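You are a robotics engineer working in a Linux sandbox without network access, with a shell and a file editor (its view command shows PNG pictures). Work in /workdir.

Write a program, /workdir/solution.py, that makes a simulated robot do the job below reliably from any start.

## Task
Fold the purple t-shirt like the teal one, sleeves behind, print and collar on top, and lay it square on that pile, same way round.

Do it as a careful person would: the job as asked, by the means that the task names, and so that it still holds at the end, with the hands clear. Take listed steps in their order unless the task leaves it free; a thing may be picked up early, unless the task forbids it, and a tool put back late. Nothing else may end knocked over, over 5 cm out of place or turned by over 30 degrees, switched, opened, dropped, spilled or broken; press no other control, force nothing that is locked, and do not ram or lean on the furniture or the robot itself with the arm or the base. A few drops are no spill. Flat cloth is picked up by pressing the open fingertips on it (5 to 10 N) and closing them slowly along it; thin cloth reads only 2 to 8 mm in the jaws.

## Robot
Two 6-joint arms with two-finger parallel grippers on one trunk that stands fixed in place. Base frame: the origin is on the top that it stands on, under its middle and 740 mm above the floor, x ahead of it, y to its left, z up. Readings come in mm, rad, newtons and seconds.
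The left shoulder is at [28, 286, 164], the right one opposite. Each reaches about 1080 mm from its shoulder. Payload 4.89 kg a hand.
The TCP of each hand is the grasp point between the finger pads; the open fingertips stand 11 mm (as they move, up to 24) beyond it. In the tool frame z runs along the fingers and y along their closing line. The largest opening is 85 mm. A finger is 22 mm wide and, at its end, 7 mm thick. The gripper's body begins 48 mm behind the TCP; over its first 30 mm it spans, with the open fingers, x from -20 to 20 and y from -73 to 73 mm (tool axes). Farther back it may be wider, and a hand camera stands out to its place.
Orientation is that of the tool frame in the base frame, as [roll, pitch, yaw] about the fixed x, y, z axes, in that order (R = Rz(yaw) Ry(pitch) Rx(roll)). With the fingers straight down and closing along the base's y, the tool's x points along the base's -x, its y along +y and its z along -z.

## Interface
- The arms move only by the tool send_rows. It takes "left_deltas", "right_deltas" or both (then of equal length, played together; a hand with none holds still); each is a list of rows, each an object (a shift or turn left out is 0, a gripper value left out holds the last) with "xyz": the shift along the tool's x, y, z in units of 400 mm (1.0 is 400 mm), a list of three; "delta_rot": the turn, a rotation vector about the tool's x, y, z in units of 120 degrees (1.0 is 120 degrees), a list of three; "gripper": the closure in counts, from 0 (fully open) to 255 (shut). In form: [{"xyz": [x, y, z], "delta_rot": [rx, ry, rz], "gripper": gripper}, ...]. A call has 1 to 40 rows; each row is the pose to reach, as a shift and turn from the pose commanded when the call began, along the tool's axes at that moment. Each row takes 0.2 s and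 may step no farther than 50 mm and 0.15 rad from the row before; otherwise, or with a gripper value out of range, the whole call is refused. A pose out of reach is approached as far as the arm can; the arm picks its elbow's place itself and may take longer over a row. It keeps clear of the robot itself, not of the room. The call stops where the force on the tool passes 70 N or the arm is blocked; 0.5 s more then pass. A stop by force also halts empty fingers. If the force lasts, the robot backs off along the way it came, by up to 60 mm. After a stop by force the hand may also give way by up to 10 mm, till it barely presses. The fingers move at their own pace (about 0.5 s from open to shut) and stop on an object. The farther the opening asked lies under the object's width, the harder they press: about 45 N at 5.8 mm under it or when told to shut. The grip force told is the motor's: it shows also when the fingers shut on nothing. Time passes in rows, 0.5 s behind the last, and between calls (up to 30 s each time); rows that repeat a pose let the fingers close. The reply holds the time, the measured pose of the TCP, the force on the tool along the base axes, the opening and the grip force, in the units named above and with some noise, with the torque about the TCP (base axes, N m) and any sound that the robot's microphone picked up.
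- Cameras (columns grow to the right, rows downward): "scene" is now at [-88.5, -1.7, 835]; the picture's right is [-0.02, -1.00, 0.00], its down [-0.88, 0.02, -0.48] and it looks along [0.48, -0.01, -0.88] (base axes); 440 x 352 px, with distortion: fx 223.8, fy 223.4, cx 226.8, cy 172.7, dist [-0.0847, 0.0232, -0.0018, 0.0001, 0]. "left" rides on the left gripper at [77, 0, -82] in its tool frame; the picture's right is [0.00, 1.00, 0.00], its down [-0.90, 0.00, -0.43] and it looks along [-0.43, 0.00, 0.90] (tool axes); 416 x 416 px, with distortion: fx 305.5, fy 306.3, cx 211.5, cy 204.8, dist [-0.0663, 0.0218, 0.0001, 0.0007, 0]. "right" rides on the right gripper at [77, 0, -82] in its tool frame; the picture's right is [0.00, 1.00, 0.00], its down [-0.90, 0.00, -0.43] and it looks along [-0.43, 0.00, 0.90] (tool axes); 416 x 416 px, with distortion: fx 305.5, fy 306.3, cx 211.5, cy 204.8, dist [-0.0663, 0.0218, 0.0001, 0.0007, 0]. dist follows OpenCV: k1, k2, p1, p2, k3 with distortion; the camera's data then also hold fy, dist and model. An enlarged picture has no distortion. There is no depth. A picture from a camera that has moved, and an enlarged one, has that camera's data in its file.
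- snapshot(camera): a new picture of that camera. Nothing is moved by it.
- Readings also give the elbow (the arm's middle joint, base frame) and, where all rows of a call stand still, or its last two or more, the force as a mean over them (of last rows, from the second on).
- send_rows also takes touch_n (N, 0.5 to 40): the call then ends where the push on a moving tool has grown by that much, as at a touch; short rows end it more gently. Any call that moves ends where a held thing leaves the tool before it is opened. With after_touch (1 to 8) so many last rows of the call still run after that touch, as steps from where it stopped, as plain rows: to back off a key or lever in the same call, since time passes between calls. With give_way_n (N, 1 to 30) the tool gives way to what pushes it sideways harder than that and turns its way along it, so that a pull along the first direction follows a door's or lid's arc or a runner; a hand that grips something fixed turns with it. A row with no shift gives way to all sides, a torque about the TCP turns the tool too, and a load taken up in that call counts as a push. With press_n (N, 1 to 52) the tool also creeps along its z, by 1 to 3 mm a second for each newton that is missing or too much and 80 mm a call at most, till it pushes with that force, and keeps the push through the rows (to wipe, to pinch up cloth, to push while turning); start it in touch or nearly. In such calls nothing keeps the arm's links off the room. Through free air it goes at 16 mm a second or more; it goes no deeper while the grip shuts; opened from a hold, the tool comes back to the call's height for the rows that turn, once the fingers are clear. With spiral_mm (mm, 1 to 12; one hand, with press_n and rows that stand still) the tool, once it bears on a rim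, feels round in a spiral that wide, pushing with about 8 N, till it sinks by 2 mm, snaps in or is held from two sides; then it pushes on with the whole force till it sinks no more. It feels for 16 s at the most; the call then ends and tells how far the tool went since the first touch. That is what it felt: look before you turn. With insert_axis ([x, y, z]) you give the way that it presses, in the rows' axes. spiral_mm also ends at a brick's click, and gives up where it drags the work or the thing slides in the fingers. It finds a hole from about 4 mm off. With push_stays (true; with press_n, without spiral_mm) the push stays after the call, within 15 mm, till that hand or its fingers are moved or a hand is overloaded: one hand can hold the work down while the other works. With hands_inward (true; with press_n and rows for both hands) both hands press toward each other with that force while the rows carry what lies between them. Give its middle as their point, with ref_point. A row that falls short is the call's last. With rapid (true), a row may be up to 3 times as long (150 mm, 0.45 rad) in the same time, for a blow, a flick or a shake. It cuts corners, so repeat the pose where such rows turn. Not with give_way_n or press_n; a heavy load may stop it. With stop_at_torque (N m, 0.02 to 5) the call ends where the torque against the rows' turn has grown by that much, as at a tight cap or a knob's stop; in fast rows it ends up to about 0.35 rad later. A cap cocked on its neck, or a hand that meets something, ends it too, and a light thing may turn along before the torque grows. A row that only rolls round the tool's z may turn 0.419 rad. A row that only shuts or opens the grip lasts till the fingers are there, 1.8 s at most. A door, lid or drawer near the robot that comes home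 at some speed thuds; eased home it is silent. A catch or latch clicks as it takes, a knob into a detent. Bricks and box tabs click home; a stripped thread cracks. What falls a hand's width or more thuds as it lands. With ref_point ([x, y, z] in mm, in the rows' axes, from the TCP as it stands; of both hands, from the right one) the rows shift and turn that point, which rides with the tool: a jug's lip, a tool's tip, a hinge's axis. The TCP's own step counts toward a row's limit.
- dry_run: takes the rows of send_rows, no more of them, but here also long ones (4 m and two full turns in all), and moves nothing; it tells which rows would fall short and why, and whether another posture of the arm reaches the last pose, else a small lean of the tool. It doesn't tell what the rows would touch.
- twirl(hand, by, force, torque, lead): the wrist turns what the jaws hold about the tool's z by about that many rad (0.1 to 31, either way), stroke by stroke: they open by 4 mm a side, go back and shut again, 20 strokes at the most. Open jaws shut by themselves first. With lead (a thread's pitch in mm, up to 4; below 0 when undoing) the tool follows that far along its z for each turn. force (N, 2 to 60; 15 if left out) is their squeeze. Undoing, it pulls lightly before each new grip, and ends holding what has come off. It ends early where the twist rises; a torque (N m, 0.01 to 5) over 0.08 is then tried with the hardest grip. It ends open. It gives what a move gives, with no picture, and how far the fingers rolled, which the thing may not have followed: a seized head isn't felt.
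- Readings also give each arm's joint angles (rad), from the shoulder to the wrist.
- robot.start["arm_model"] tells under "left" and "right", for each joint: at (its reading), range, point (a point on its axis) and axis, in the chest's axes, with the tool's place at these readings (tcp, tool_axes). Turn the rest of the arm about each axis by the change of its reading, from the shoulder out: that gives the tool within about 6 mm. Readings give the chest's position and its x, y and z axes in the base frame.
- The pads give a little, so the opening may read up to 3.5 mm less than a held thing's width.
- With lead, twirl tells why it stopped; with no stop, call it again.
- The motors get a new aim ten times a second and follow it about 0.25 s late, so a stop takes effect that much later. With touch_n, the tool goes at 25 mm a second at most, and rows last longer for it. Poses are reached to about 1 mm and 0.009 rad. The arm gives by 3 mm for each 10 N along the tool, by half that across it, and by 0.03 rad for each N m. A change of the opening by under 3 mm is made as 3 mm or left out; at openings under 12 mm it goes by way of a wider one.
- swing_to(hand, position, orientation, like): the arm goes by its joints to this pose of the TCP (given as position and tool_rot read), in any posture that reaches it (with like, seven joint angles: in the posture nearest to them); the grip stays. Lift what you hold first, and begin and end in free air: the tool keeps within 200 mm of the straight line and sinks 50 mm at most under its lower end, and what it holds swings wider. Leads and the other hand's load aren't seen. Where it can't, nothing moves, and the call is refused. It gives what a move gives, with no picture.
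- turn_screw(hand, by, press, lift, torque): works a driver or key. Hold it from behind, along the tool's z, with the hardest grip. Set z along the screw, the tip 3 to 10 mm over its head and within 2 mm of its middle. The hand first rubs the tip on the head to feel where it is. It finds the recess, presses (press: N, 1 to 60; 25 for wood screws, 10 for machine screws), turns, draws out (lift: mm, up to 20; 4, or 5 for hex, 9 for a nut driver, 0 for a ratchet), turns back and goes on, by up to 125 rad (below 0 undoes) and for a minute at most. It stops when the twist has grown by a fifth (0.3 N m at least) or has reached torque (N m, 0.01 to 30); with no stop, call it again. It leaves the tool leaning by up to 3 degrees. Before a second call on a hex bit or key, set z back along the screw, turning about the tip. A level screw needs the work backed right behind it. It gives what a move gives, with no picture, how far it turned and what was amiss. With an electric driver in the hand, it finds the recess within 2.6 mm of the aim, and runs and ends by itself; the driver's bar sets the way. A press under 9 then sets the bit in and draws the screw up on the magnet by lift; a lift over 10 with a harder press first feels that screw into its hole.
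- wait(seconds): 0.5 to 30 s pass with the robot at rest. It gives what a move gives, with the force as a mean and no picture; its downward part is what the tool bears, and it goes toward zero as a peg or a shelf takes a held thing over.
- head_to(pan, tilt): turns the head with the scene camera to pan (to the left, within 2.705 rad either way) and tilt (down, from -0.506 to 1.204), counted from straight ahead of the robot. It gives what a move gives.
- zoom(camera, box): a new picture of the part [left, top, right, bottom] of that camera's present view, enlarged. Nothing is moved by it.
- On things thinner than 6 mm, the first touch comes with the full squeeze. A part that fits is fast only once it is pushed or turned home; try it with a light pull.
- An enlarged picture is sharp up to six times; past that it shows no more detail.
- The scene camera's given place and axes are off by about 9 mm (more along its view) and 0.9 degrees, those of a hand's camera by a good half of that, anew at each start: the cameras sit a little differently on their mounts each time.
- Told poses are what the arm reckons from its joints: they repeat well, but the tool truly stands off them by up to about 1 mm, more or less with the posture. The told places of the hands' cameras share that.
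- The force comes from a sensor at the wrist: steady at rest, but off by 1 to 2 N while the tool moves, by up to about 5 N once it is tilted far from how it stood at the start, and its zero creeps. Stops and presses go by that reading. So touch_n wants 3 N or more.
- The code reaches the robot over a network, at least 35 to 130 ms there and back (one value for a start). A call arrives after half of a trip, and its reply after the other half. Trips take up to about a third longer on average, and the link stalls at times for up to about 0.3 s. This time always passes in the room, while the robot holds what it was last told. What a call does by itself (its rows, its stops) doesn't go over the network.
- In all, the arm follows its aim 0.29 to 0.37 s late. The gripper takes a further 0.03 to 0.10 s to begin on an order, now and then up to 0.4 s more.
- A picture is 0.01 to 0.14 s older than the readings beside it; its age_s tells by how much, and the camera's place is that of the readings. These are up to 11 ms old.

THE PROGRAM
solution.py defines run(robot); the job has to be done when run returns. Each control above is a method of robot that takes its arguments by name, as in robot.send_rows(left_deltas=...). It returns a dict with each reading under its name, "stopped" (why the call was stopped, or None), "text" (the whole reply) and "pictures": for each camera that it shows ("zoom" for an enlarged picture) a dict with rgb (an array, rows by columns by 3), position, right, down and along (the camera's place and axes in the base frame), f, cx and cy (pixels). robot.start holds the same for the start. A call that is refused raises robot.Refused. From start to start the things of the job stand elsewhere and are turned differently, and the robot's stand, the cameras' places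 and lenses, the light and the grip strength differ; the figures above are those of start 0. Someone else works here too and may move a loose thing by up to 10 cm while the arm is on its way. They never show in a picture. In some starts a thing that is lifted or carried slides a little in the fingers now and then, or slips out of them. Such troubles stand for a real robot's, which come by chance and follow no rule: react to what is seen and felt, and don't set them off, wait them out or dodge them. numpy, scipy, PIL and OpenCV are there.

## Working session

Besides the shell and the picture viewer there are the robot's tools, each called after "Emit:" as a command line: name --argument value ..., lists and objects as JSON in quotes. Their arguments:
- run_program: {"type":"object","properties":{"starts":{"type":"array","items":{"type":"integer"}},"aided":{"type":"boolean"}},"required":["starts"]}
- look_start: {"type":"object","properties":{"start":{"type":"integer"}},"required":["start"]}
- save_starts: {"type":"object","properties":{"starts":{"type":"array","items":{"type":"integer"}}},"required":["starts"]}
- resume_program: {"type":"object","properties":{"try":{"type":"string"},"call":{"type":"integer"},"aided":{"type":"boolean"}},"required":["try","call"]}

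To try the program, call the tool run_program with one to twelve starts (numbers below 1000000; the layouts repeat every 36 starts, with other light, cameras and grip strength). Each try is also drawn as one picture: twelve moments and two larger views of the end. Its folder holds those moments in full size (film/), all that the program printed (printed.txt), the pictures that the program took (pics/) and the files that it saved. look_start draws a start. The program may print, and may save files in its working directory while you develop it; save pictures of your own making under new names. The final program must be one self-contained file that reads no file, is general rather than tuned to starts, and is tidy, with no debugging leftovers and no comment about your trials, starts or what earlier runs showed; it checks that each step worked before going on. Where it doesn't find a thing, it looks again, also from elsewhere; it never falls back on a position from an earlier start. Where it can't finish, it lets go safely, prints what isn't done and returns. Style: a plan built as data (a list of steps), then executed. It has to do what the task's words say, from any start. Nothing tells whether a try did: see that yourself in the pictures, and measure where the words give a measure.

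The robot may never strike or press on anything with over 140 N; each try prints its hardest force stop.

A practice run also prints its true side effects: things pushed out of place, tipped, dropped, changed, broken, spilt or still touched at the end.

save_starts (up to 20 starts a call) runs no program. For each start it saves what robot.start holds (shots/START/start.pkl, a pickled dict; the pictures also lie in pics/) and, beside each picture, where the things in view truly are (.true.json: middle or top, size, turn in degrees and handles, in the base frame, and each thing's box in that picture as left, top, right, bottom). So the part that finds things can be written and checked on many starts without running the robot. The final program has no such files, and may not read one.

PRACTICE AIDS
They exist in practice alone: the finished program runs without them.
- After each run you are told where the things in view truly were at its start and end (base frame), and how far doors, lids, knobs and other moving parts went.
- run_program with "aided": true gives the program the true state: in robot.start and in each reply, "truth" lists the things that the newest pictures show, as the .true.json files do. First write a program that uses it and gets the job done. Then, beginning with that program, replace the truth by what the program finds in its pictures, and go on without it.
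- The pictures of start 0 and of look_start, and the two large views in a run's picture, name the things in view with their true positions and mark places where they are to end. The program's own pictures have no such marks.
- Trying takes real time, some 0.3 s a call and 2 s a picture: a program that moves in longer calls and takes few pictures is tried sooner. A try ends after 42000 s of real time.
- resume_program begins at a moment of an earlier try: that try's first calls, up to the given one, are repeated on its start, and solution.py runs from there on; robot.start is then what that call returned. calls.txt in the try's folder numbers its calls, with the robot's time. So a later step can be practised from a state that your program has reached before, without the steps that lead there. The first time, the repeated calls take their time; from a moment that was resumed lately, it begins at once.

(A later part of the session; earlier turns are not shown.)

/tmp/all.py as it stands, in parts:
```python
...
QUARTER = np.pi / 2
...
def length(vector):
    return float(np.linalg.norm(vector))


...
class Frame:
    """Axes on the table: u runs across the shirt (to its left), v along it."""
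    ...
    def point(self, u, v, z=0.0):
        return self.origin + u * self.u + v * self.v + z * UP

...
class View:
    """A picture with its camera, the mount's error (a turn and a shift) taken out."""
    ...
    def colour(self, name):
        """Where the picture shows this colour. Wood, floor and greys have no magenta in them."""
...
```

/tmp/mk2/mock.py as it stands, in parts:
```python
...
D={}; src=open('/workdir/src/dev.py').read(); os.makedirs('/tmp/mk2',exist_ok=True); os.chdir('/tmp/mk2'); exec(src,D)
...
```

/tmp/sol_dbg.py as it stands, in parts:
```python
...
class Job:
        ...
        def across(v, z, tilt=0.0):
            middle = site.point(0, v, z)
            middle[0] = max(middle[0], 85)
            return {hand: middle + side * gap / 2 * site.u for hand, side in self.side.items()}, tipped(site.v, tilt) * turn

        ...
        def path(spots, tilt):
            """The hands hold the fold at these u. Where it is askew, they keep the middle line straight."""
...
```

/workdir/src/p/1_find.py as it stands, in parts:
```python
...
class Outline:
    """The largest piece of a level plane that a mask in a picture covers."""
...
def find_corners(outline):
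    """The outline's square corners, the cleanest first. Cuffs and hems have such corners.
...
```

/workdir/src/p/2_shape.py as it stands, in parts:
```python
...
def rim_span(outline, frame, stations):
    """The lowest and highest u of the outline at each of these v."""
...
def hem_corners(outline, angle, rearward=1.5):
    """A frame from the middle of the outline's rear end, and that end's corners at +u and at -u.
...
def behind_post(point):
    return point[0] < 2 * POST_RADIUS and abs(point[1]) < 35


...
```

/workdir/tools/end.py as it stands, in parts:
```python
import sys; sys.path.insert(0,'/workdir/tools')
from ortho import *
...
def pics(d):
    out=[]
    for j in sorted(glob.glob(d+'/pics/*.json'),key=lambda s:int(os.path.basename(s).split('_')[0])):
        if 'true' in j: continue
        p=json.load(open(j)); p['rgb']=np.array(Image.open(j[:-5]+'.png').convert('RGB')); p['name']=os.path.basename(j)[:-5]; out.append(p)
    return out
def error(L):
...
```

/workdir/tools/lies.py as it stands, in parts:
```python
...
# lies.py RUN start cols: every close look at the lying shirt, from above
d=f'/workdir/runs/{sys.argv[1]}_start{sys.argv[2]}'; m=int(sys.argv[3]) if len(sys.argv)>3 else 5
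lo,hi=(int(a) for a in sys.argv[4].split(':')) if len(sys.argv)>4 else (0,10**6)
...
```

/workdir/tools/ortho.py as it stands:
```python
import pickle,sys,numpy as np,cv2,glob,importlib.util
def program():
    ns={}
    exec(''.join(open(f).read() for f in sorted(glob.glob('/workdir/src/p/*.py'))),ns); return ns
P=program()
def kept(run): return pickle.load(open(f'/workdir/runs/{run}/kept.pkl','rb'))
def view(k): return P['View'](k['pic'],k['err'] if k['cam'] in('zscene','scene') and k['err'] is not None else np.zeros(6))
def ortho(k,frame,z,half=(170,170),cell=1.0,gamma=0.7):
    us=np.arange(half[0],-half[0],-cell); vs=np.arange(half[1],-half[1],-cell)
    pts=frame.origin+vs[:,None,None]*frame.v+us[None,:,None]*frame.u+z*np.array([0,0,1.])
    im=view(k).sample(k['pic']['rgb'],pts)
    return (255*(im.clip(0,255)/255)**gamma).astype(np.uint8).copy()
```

View /workdir/view/b.png

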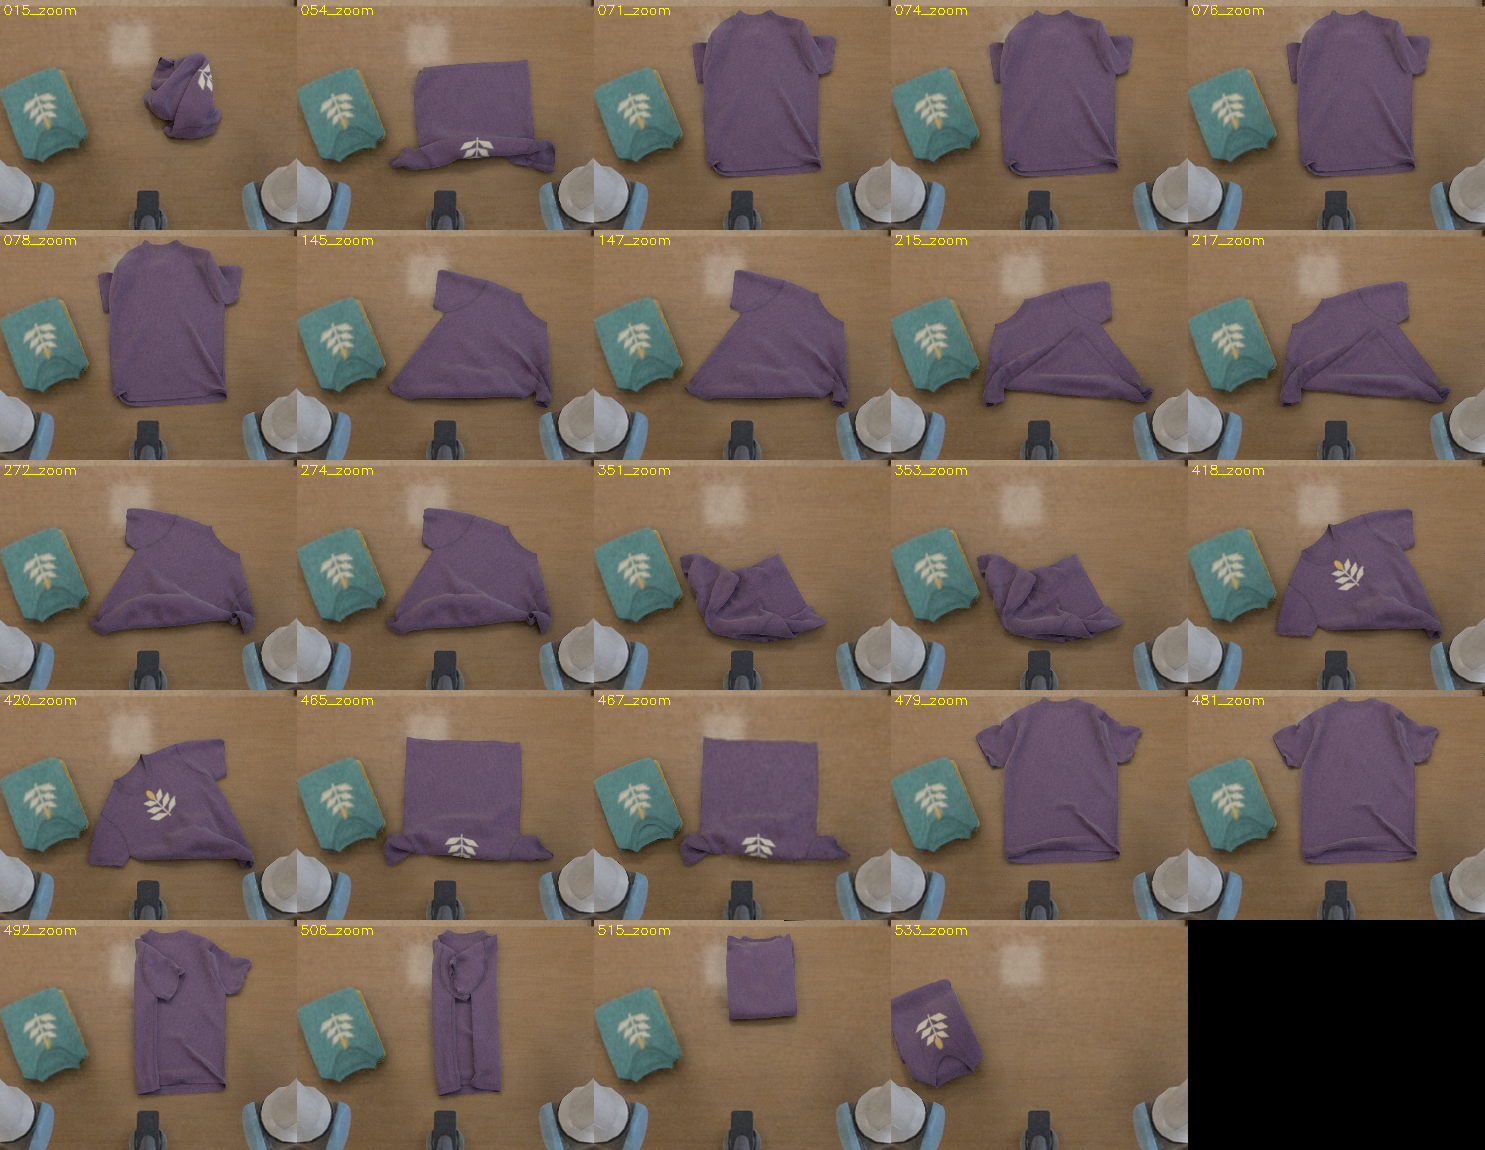

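```bash
cd /workdir; cat > tools/hands.py <<'EOF'
import sys; sys.path.insert(0,'/workdir/tools')
from end import *
d=f'/workdir/runs/{sys.argv[1]}_start{sys.argv[2]}'; lo,hi=(int(a) for a in sys.argv[3].split(':')); m=int(sys.argv[4]) if len(sys.argv)>4 else 7; W=int(sys.argv[5]) if len(sys.argv)>5 else 215
A=[]
for p in pics(d):
    if 'zoom' in p['name'] or 'scene' in p['name'] or not lo<=int(p['name'].split('_')[0])<=hi: continue
    im=cv2.resize(p['rgb'],(W,W),interpolation=cv2.INTER_AREA); im=(255*(im/255)**0.75).astype(np.uint8); cv2.putText(im,p['name'],(3,12),0,0.42,(255,255,0),1); A.append(im)
A+=[A[0]*0]*(-len(A)%m)
cv2.imwrite('/workdir/view/b.png',np.vstack([np.hstack(A[i:i+m]) for i in range(0,len(A),m)])[...,::-1])
EOF
python3 tools/hands.py 030 154 78:272 8 190
```

```text
(no output)
```

View /workdir/view/b.png

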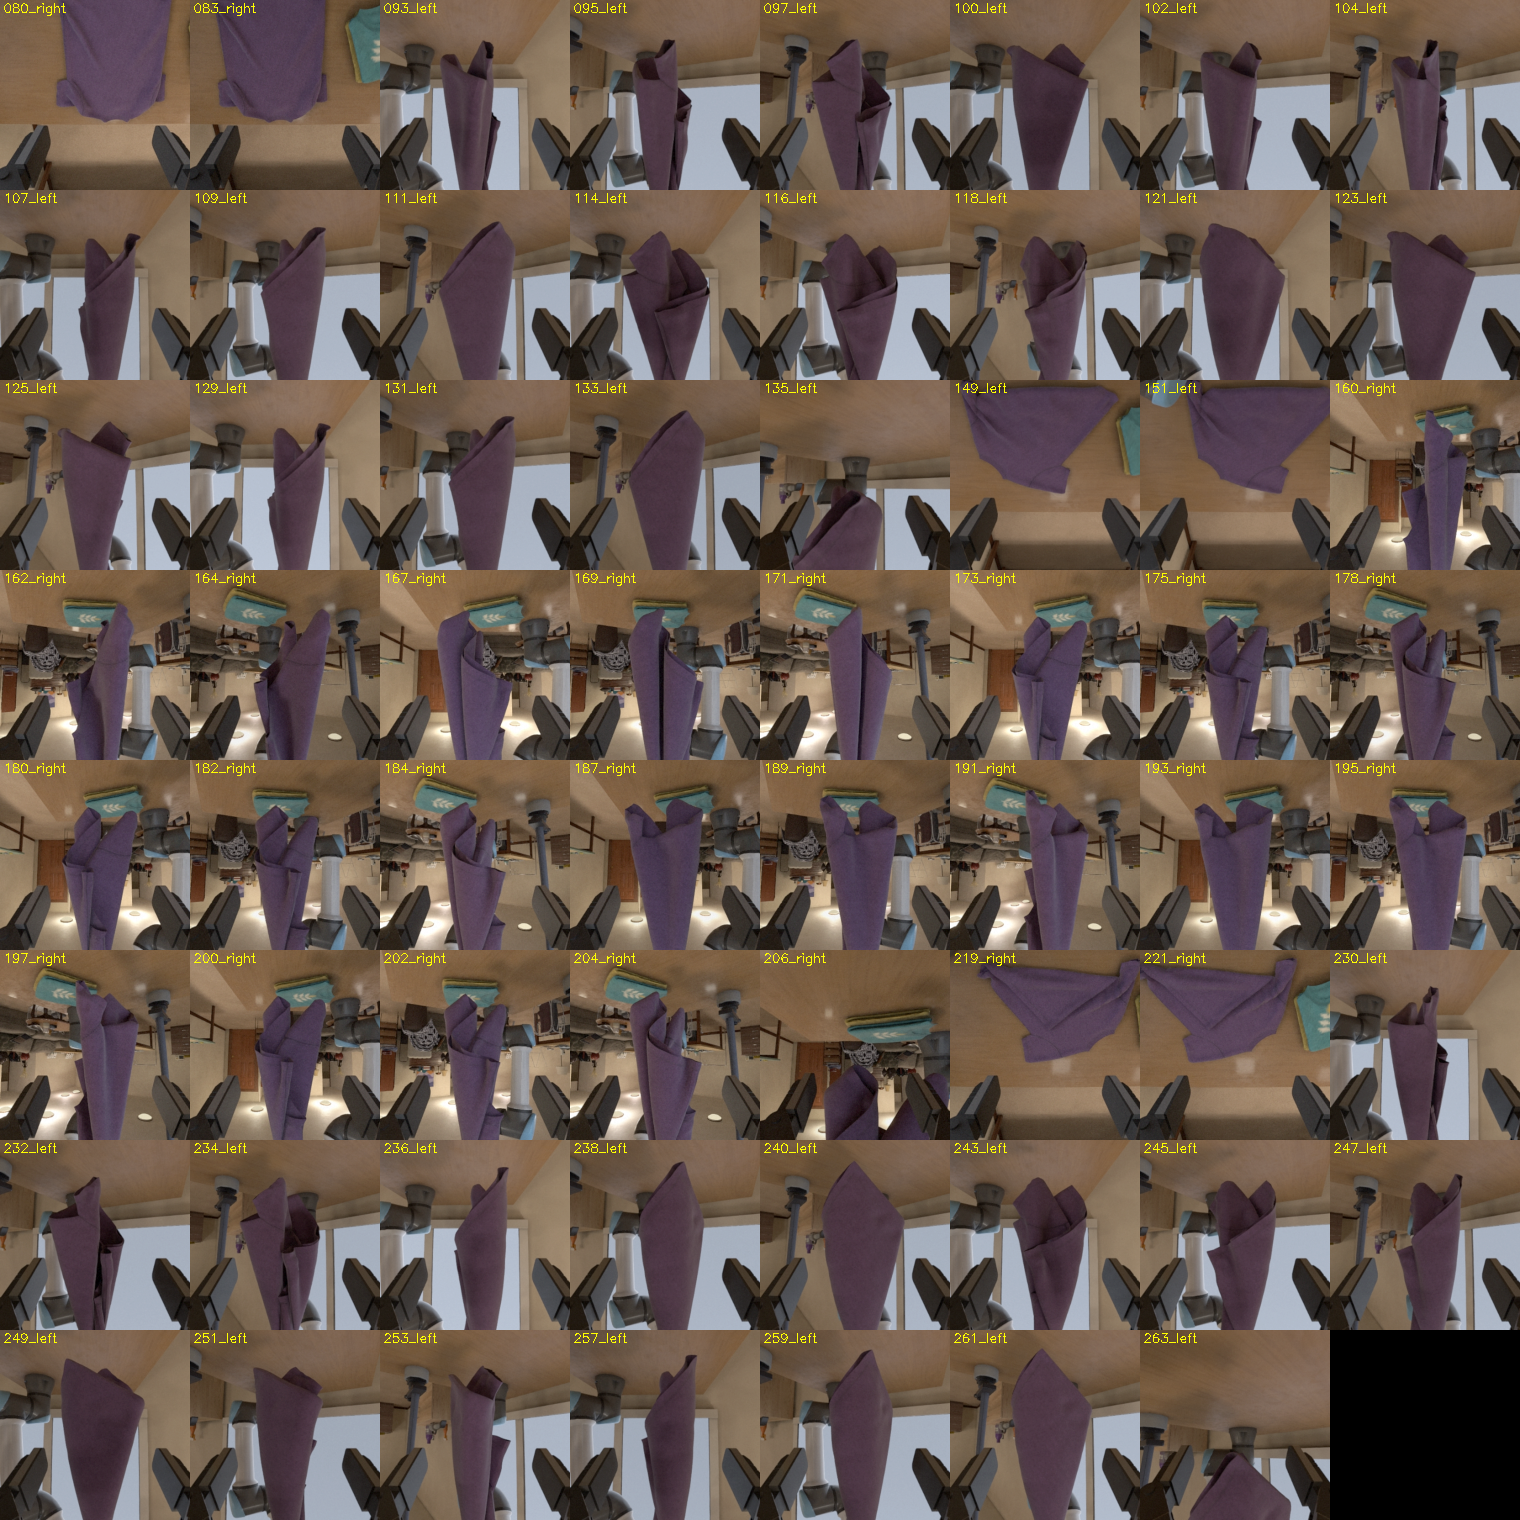

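```bash
cd /workdir; python3 - <<'EOF'
import sys; sys.path.insert(0,'tools')
from end import *
globals().update({k:v for k,v in P.items() if not k.startswith('__')})
L=pics('runs/030_start154'); err=error(L); D={p['name']:p for p in L}
for name,lie in (('054_zoom',np.pi),('076_zoom',0.07),('145_zoom',np.pi),('215_zoom',np.pi),('272_zoom',np.pi),('351_zoom',np.pi),('418_zoom',np.pi),('465_zoom',np.pi),('481_zoom',0.07)):
    v=View(D[name],err); o=Outline(v,v.colour('purple'),5,'s')
    s=name
    for rw in (1.5,4):
        try:
            frame,corners=hem_corners(o,lie,rw); width=length(corners[1]-corners[-1]); across=Frame(frame.origin,frame.angle-QUARTER)
            st=[v_ for v_ in np.arange(-120.,121,20) if not behind_post(across.point(0,v_))]
            bulge=np.abs(rim_span(o,across,st)[0]).max(); flare=np.ptp(rim_span(o,frame,[15.0]))-width
            s+=f' | w {width:.0f} bulge {bulge:.0f} flare {flare:.0f}'
        except Trouble as e: s+=f' | {e}'
    print(s,'area',round(o.area), [ (np.round(c.point[:2]).astype(int).tolist(),round(c.score)) for c in find_corners(o)[:4]])
EOF
cat runs/030_start154/calls.txt | sed -n 40,135p | tr '\n' ';'; cat tools/mock.py | head -120; cat tools/mockall.sh
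```

```text
054_zoom | w 290 bulge 13 flare 14 | w 275 bulge 8 flare 24 area 87280 [([450, -218], 4), ([148, -287], 8), ([184, -47], 10), ([160, 142], 11)]
076_zoom | w 272 bulge 10 flare 27 | w 251 bulge 5 flare 38 area 134964 [([489, 136], 5), ([420, -238], 8), ([504, -252], 8), ([159, -210], 9)]
145_zoom | w 321 bulge 46 flare 12 | the shirt has no straight end area 105401 [([186, 154], 5), ([501, 18], 6), ([402, 31], 7), ([360, -274], 8)]
215_zoom | w 325 bulge 41 flare 12 | w 214 bulge 13 flare 43 area 97382 [([378, -196], 7), ([465, -190], 8), ([358, 118], 9), ([142, 152], 9)]
272_zoom | w 320 bulge 47 flare 16 | w 224 bulge 15 flare 23 area 98366 [([477, 55], 7), ([360, -242], 8), ([390, 62], 8), ([432, -170], 10)]
351_zoom | w 258 bulge 39 flare 16 | w 254 bulge 38 flare 21 area 60406 [([358, -96], 4), ([176, -226], 9), ([345, 169], 10)]
418_zoom | w 308 bulge 44 flare 22 | w 213 bulge 16 flare 33 area 104668 [([144, 162], 6), ([135, 68], 6), ([477, -200], 7), ([381, -209], 8)]
465_zoom | w 302 bulge 9 flare 9 | w 299 bulge 8 flare 12 area 103743 [([480, 104], 5), ([466, -202], 6), ([138, 152], 7), ([218, -240], 11)]
481_zoom | w 297 bulge 10 flare 12 | w 282 bulge 8 flare 27 area 141086 [([483, 172], 7), ([504, -274], 8), ([405, 133], 8), ([162, -214], 8)]
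40 52.1 s send_rows;41 56.5 s send_rows;42 58.2 s send_rows;43 61.1 s send_rows;44 61.2 s zoom;45 61.3 s zoom;46 61.5 s zoom;47 61.6 s zoom;48 62.0 s dry_run;49 62.2 s dry_run;50 62.2 s dry_run;51 64.6 s send_rows;52 67.0 s send_rows;53 70.1 s send_rows;54 75.0 s send_rows;55 80.0 s send_rows;56 81.7 s send_rows;57 84.8 s send_rows;58 84.8 s zoom;59 85.0 s zoom;60 85.1 s zoom;61 85.3 s zoom;62 85.4 s zoom;63 85.5 s zoom;64 85.7 s zoom;65 85.8 s zoom;66 88.4 s send_rows;67 88.5 s snapshot;68 90.1 s send_rows;69 90.2 s snapshot;70 90.5 s dry_run;71 93.0 s send_rows;72 95.4 s send_rows;73 102.7 s send_rows;74 106.4 s send_rows;75 111.5 s send_rows;76 111.6 s snapshot;77 113.4 s send_rows;78 113.5 s snapshot;79 115.2 s send_rows;80 115.3 s snapshot;81 119.3 s send_rows;82 119.4 s snapshot;83 121.1 s send_rows;84 121.2 s snapshot;85 123.0 s send_rows;86 123.1 s snapshot;87 130.9 s send_rows;88 131.0 s snapshot;89 132.7 s send_rows;90 132.8 s snapshot;91 134.6 s send_rows;92 134.7 s snapshot;93 139.4 s send_rows;94 139.5 s snapshot;95 141.3 s send_rows;96 141.4 s snapshot;97 143.2 s send_rows;98 143.3 s snapshot;99 150.1 s send_rows;100 150.1 s snapshot;101 151.9 s send_rows;102 152.0 s snapshot;103 153.8 s send_rows;104 153.8 s snapshot;105 162.6 s send_rows;106 163.6 s send_rows;107 163.6 s snapshot;108 165.4 s send_rows;109 165.5 s snapshot;110 167.4 s send_rows;111 167.5 s snapshot;112 169.2 s send_rows;113 169.3 s snapshot;114 170.7 s send_rows;115 172.4 s send_rows;116 176.3 s send_rows;117 180.6 s send_rows;118 182.6 s send_rows;119 185.7 s send_rows;120 185.8 s zoom;121 185.9 s zoom;122 186.0 s zoom;123 186.2 s zoom;124 188.8 s send_rows;125 188.9 s snapshot;126 190.5 s send_rows;127 190.6 s snapshot;128 190.8 s dry_run;129 193.3 s send_rows;130 195.7 s send_rows;131 203.2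 s send_rows;132 206.7 s send_rows;133 211.9 s send_rows;134 212.0 s snapshot;135 213.8 s send_rows;"""Kinematics-only stand-in for the robot with drawn pictures: flags rows that break limits."""
import sys,pickle,json,copy,os,numpy as np,cv2
from scipy.spatial.transform import Rotation as Rot
sys.path.insert(0,'/workdir/tools')
D={}; src=open('/workdir/src/dev.py').read(); os.makedirs('/tmp/mk',exist_ok=True); os.chdir('/tmp/mk'); exec(src,D)
Chain,V,HANDS=D['Chain'],D['V'],D['HANDS']
PILES={0:(256,260,77),1:(305,244,109),2:(125,217,106),3:(292,219,121),4:(259,283,76),5:(287,246,102),6:(216,180,69),7:(222,130,80),8:(283,285,70),9:(240,256,79),10:(286,277,112),11:(265,300,70),12:(207,218,71),13:(205,220,93),14:(314,315,70),15:(200,218,85),16:(303,352,116),17:(319,313,105),18:(269,-278,-121),19:(294,344,73),20:(421,305,89),21:(250,-232,-107),22:(285,262,77),23:(273,276,104),24:(307,328,100),25:(299,276,82),26:(297,379,60),27:(326,311,113),28:(250,330,70),29:(241,245,91),30:(208,208,61),31:(302,304,106),32:(40,216,93),33:(324,418,88),34:(318,381,82),35:(230,201,74)}
EDGE=[550,562,448,486,634,546,484,460,630,564,610,570,444,462,620,390,508,512,648,504,600,646,605,586,546,600,494,564,484,405,505,540,350,490,564,510]
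HALF=[(156,0),(156,240),(183,235),(230,302),(132,395),(52,430)]
class Mock:
    class Refused(Exception): pass
    def __init__(s,n,g):
        s.n=n; s.g=g
        s.start=pickle.load(open(f'/workdir/shots/{n}/start.pkl','rb'))
        s.start['truth']=json.load(open(f'/workdir/shots/{n}/pics/000_scene.true.json'))
        s.C={h:Chain(s.start['arm_model'][h],V(0,0,164)) for h in HANDS}
        s.q={h:s.C[h].at.copy() for h in HANDS}; s.st=copy.deepcopy(s.start); s.t=0; s.w={h:85 for h in HANDS}
        s.pose={h:(np.array(s.st[h+'_position']),Rot.from_euler('xyz',s.st[h+'_tool_rot'])) for h in HANDS}
        t=0.97; s.head=dict(position=V(-90,0,835),right=V(0,-1,0),down=V(-np.sin(t),0,-np.cos(t)),along=V(np.cos(t),0,-np.sin(t)),f=224,cx=220,cy=176,rgb=np.zeros((352,440,3),np.uint8))
    def rep(s,**k):
        for h in HANDS:
            s.st[h+'_position']=list(s.pose[h][0].round(1)); s.st[h+'_tool_rot']=list(s.pose[h][1].as_euler('xyz')); s.st[h+'_width']=max(4.0,s.w[h])
        s.st['clock']=round(s.t,1); s.st['text']=''; s.st['stopped']=None
        return {**s.st,**k}
    def play(s,k,dry):
        bad=[]; n=0
        for h in HANDS:
            L=k.get(h+'_deltas')
            if not L: continue
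            p0,r0=s.pose[h]; pp,rp=p0,r0; n=len(L); assert n<=40; q0=s.q[h]
            for i,row in enumerate(L):
                p=p0+r0.apply(np.array(row['xyz'])*400); r=r0*Rot.from_rotvec(np.array(row['delta_rot'])*np.radians(120))
                if not dry and (np.linalg.norm(p-pp)>50.01 or (rp.inv()*r).magnitude()>0.1501): bad.append(('STEP',h,i))
                q=s.C[h].ik(p,r,q0)
                if q is None: bad.append(('IK',h,i,p.round())); break
                if ((q<s.C[h].lim[:,0]+.02)|(q>s.C[h].lim[:,1]-.02)).any(): bad.append(('LIM',h,i,p.round(),q.round(2)))
                if not dry and np.abs(q-q0).max()>0.6: bad.append(('FAST',h,i,p.round(),(q-q0).round(2)))
                if not dry and 'gripper' in row: assert 0<=row['gripper']<=255; s.w[h]=85*(1-row['gripper']/255)
                q0=q; pp,rp=p,r
            if not dry: s.pose[h]=(p,r); s.q[h]=q0
        return bad,n
    def send_rows(s,**k):
        bad,n=s.play(k,False)
        if bad: print('!!',s.n,s.spy().tag,bad[:2])
        s.t+=0.2*n+0.65
        return s.rep()
    def dry_run(s,**k):
        bad,_=s.play(k,True); return dict(text='\n'.join(h+' hand would fall short '+str([b for b in bad if b[1]==h][0]) for h in HANDS if any(b[1]==h for b in bad)) if bad else 'every row is in reach',stopped=None)
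    def spy(s): return s.g['SPY'][0]
    def draw(s,p):
        g=s.g; v=g['View'](p); im=np.zeros((352,440,3),np.uint8); im[:]=(150,125,105); F=g['Frame']
        def poly(P,c): cv2.fillPoly(im,[(v.pixel(np.array(P))*16).clip(-1e5,1e5).astype(np.int32)],c,cv2.LINE_AA,4)
        def rect(f,u0,u1,v0,v1,z,c): poly([f.point(u0,v0,z),f.point(u1,v0,z),f.point(u1,v1,z),f.point(u0,v1,z)],c)
        rect(F(V(0,0,0),0),-650,650,-150,EDGE[s.n],0,(135,92,60))
        x,y,a=PILES[s.n]; P=F(V(x,y,0),np.radians(a+90)); rect(P,-88,88,-109,109,34,(60,110,110)); rect(P,-30,30,-60,20,42,(190,185,170)); rect(P,-7,7,20,45,42,(180,140,50))
        tag=s.spy().tag; job=s.spy().job; pu=(85,58,100); S=job.site
        lo=0; dr=max(S.point(0,436)[0]-job.edge+20,0) if S else 0
        def shape(c0,c1,lo):
            poly([S.point(np.clip(u,c0,c1),max(w,lo),5) for u,w in HALF+[(-u,w) for u,w in HALF[::-1]]],pu)
        def hull(P,c): cv2.fillConvexPoly(im,cv2.convexHull(v.pixel(np.array(P)).clip(-1e4,1e4).round().astype(np.int32)),c)
        if tag=='check_hem': h=min(job.edge-42,470); y=np.clip(S.point(0,200)[1],-70,70); rect(F(V(0,y,0),0),-152,152,*((150,h) if S.v[0]>0 else (330,610)),5,pu)
        elif tag=='fold_hem': rect(S,-92,92,200-dr,436-dr,5,pu)
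        elif tag in('check_face','check_spread','fold_left'): shape(-300,300,lo)
        elif tag in('check_left','fold_right'): shape(*((-300,92) if job.side['left']>0 else (-92,300)),lo)
        elif tag=='check_strip': shape(-92,92,lo)
        elif tag=='check_packet': rect(S,-92,92,205-dr,430-dr,12,pu)
        elif tag=='check_pile': rect(P,-92,92,-112,112,52,pu); rect(P,-12,12,-60,20,62,(190,185,170))
        elif tag=='take_sleeves':
            H=job.rig.position(job.holder); k=g['SIDE'][job.holder]
            hull([H+V(a,b,c) for a in(-45,45) for b in(-45,45) for c in(-100,-380)]+[H+V(20,-55*k,-465)],pu); hull([H+V(a,b-k*10,c) for a in(-10,10) for b in(-10,10) for c in(-180,-230)],(190,185,170))
        elif tag in('survey','hang_up'):
            t=[t for t in (s.start['truth']['things'] if isinstance(s.start['truth'],dict) else s.start['truth']) if 'purple' in t['name']][0]
            c=np.array(t['centre']); n=np.array(t['neck'])-c; f=F(c,np.arctan2(n[1],n[0])-np.arctan2(-55,25))
            poly([f.point(u,w,3) for u,w in((122,57),(98,-10),(100,-50),(60,-90),(-20,-100),(-80,-70),(-110,-25),(-90,50),(0,110),(50,110),(80,73))],pu)
        for h in HANDS:
            if tag=='calibrate':
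                for lo,hi in (((-11,-7,-14),(11,7,24)),((-11,-13,-30),(11,13,6)),((-20,-50,-110),(20,50,-30))):
                    cv2.fillConvexPoly(im,cv2.convexHull(v.pixel(s.pose[h][0]+s.pose[h][1].apply(g['box_corners'](lo,hi))).round().astype(np.int32)),(50,50,50))
        return {**p,'rgb':im}
    def snapshot(s,camera):
        c=s.head
        if camera!='scene':
            p,r=s.pose[camera]; c=dict(position=p+r.apply([77,0,-82]),right=r.apply([0,1,0]),down=r.apply([-.9,0,-.43]),along=r.apply([-.43,0,.9]),f=260,cx=220,cy=176)
        return s.rep(pictures={camera:s.draw(c)})
    def zoom(s,camera,box):
        assert box[2]>box[0] and box[3]>box[1]
        k=min(440/(box[2]-box[0]),352/(box[3]-box[1])); p=dict(s.head)
        p['f']=224*k; p['cx']=220+(220-(box[0]+box[2])/2)*k; p['cy']=176+(176-(box[1]+box[3])/2)*k
        return s.rep(pictures={'zoom':s.draw(p)})
    def __getattr__(s,a): return lambda **k: s.rep()
if __name__=='__main__':
    for n in sys.argv[1:]:
        g={'__name__':'sol'}; exec(open('/workdir/solution.py').read(),g); g['MOCK']=True; g['MOCK_START']=int(n); m=Mock(int(n),g); g['run'](m); print(n,'t',round(m.t))
#!/bin/bash
cd /workdir
one(){ n=$1; mkdir -p /tmp/mk$n; sed "s#/tmp/mk#/tmp/mk$n#g" tools/mock.py > /tmp/mk$n/mock.py; (python3 /tmp/mk$n/mock.py $n 2>&1 | cut -c1-200 | tr '\n' ' '; echo "dry $(grep -c dry /tmp/mk$n/log.txt)") > /tmp/mock_$n.txt; }
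export -f one
echo "$@" | tr ' ' '\n' | xargs -P 2 -I{} bash -c 'one {}'
for n in "$@"; do cat /tmp/mock_$n.txt; done
```

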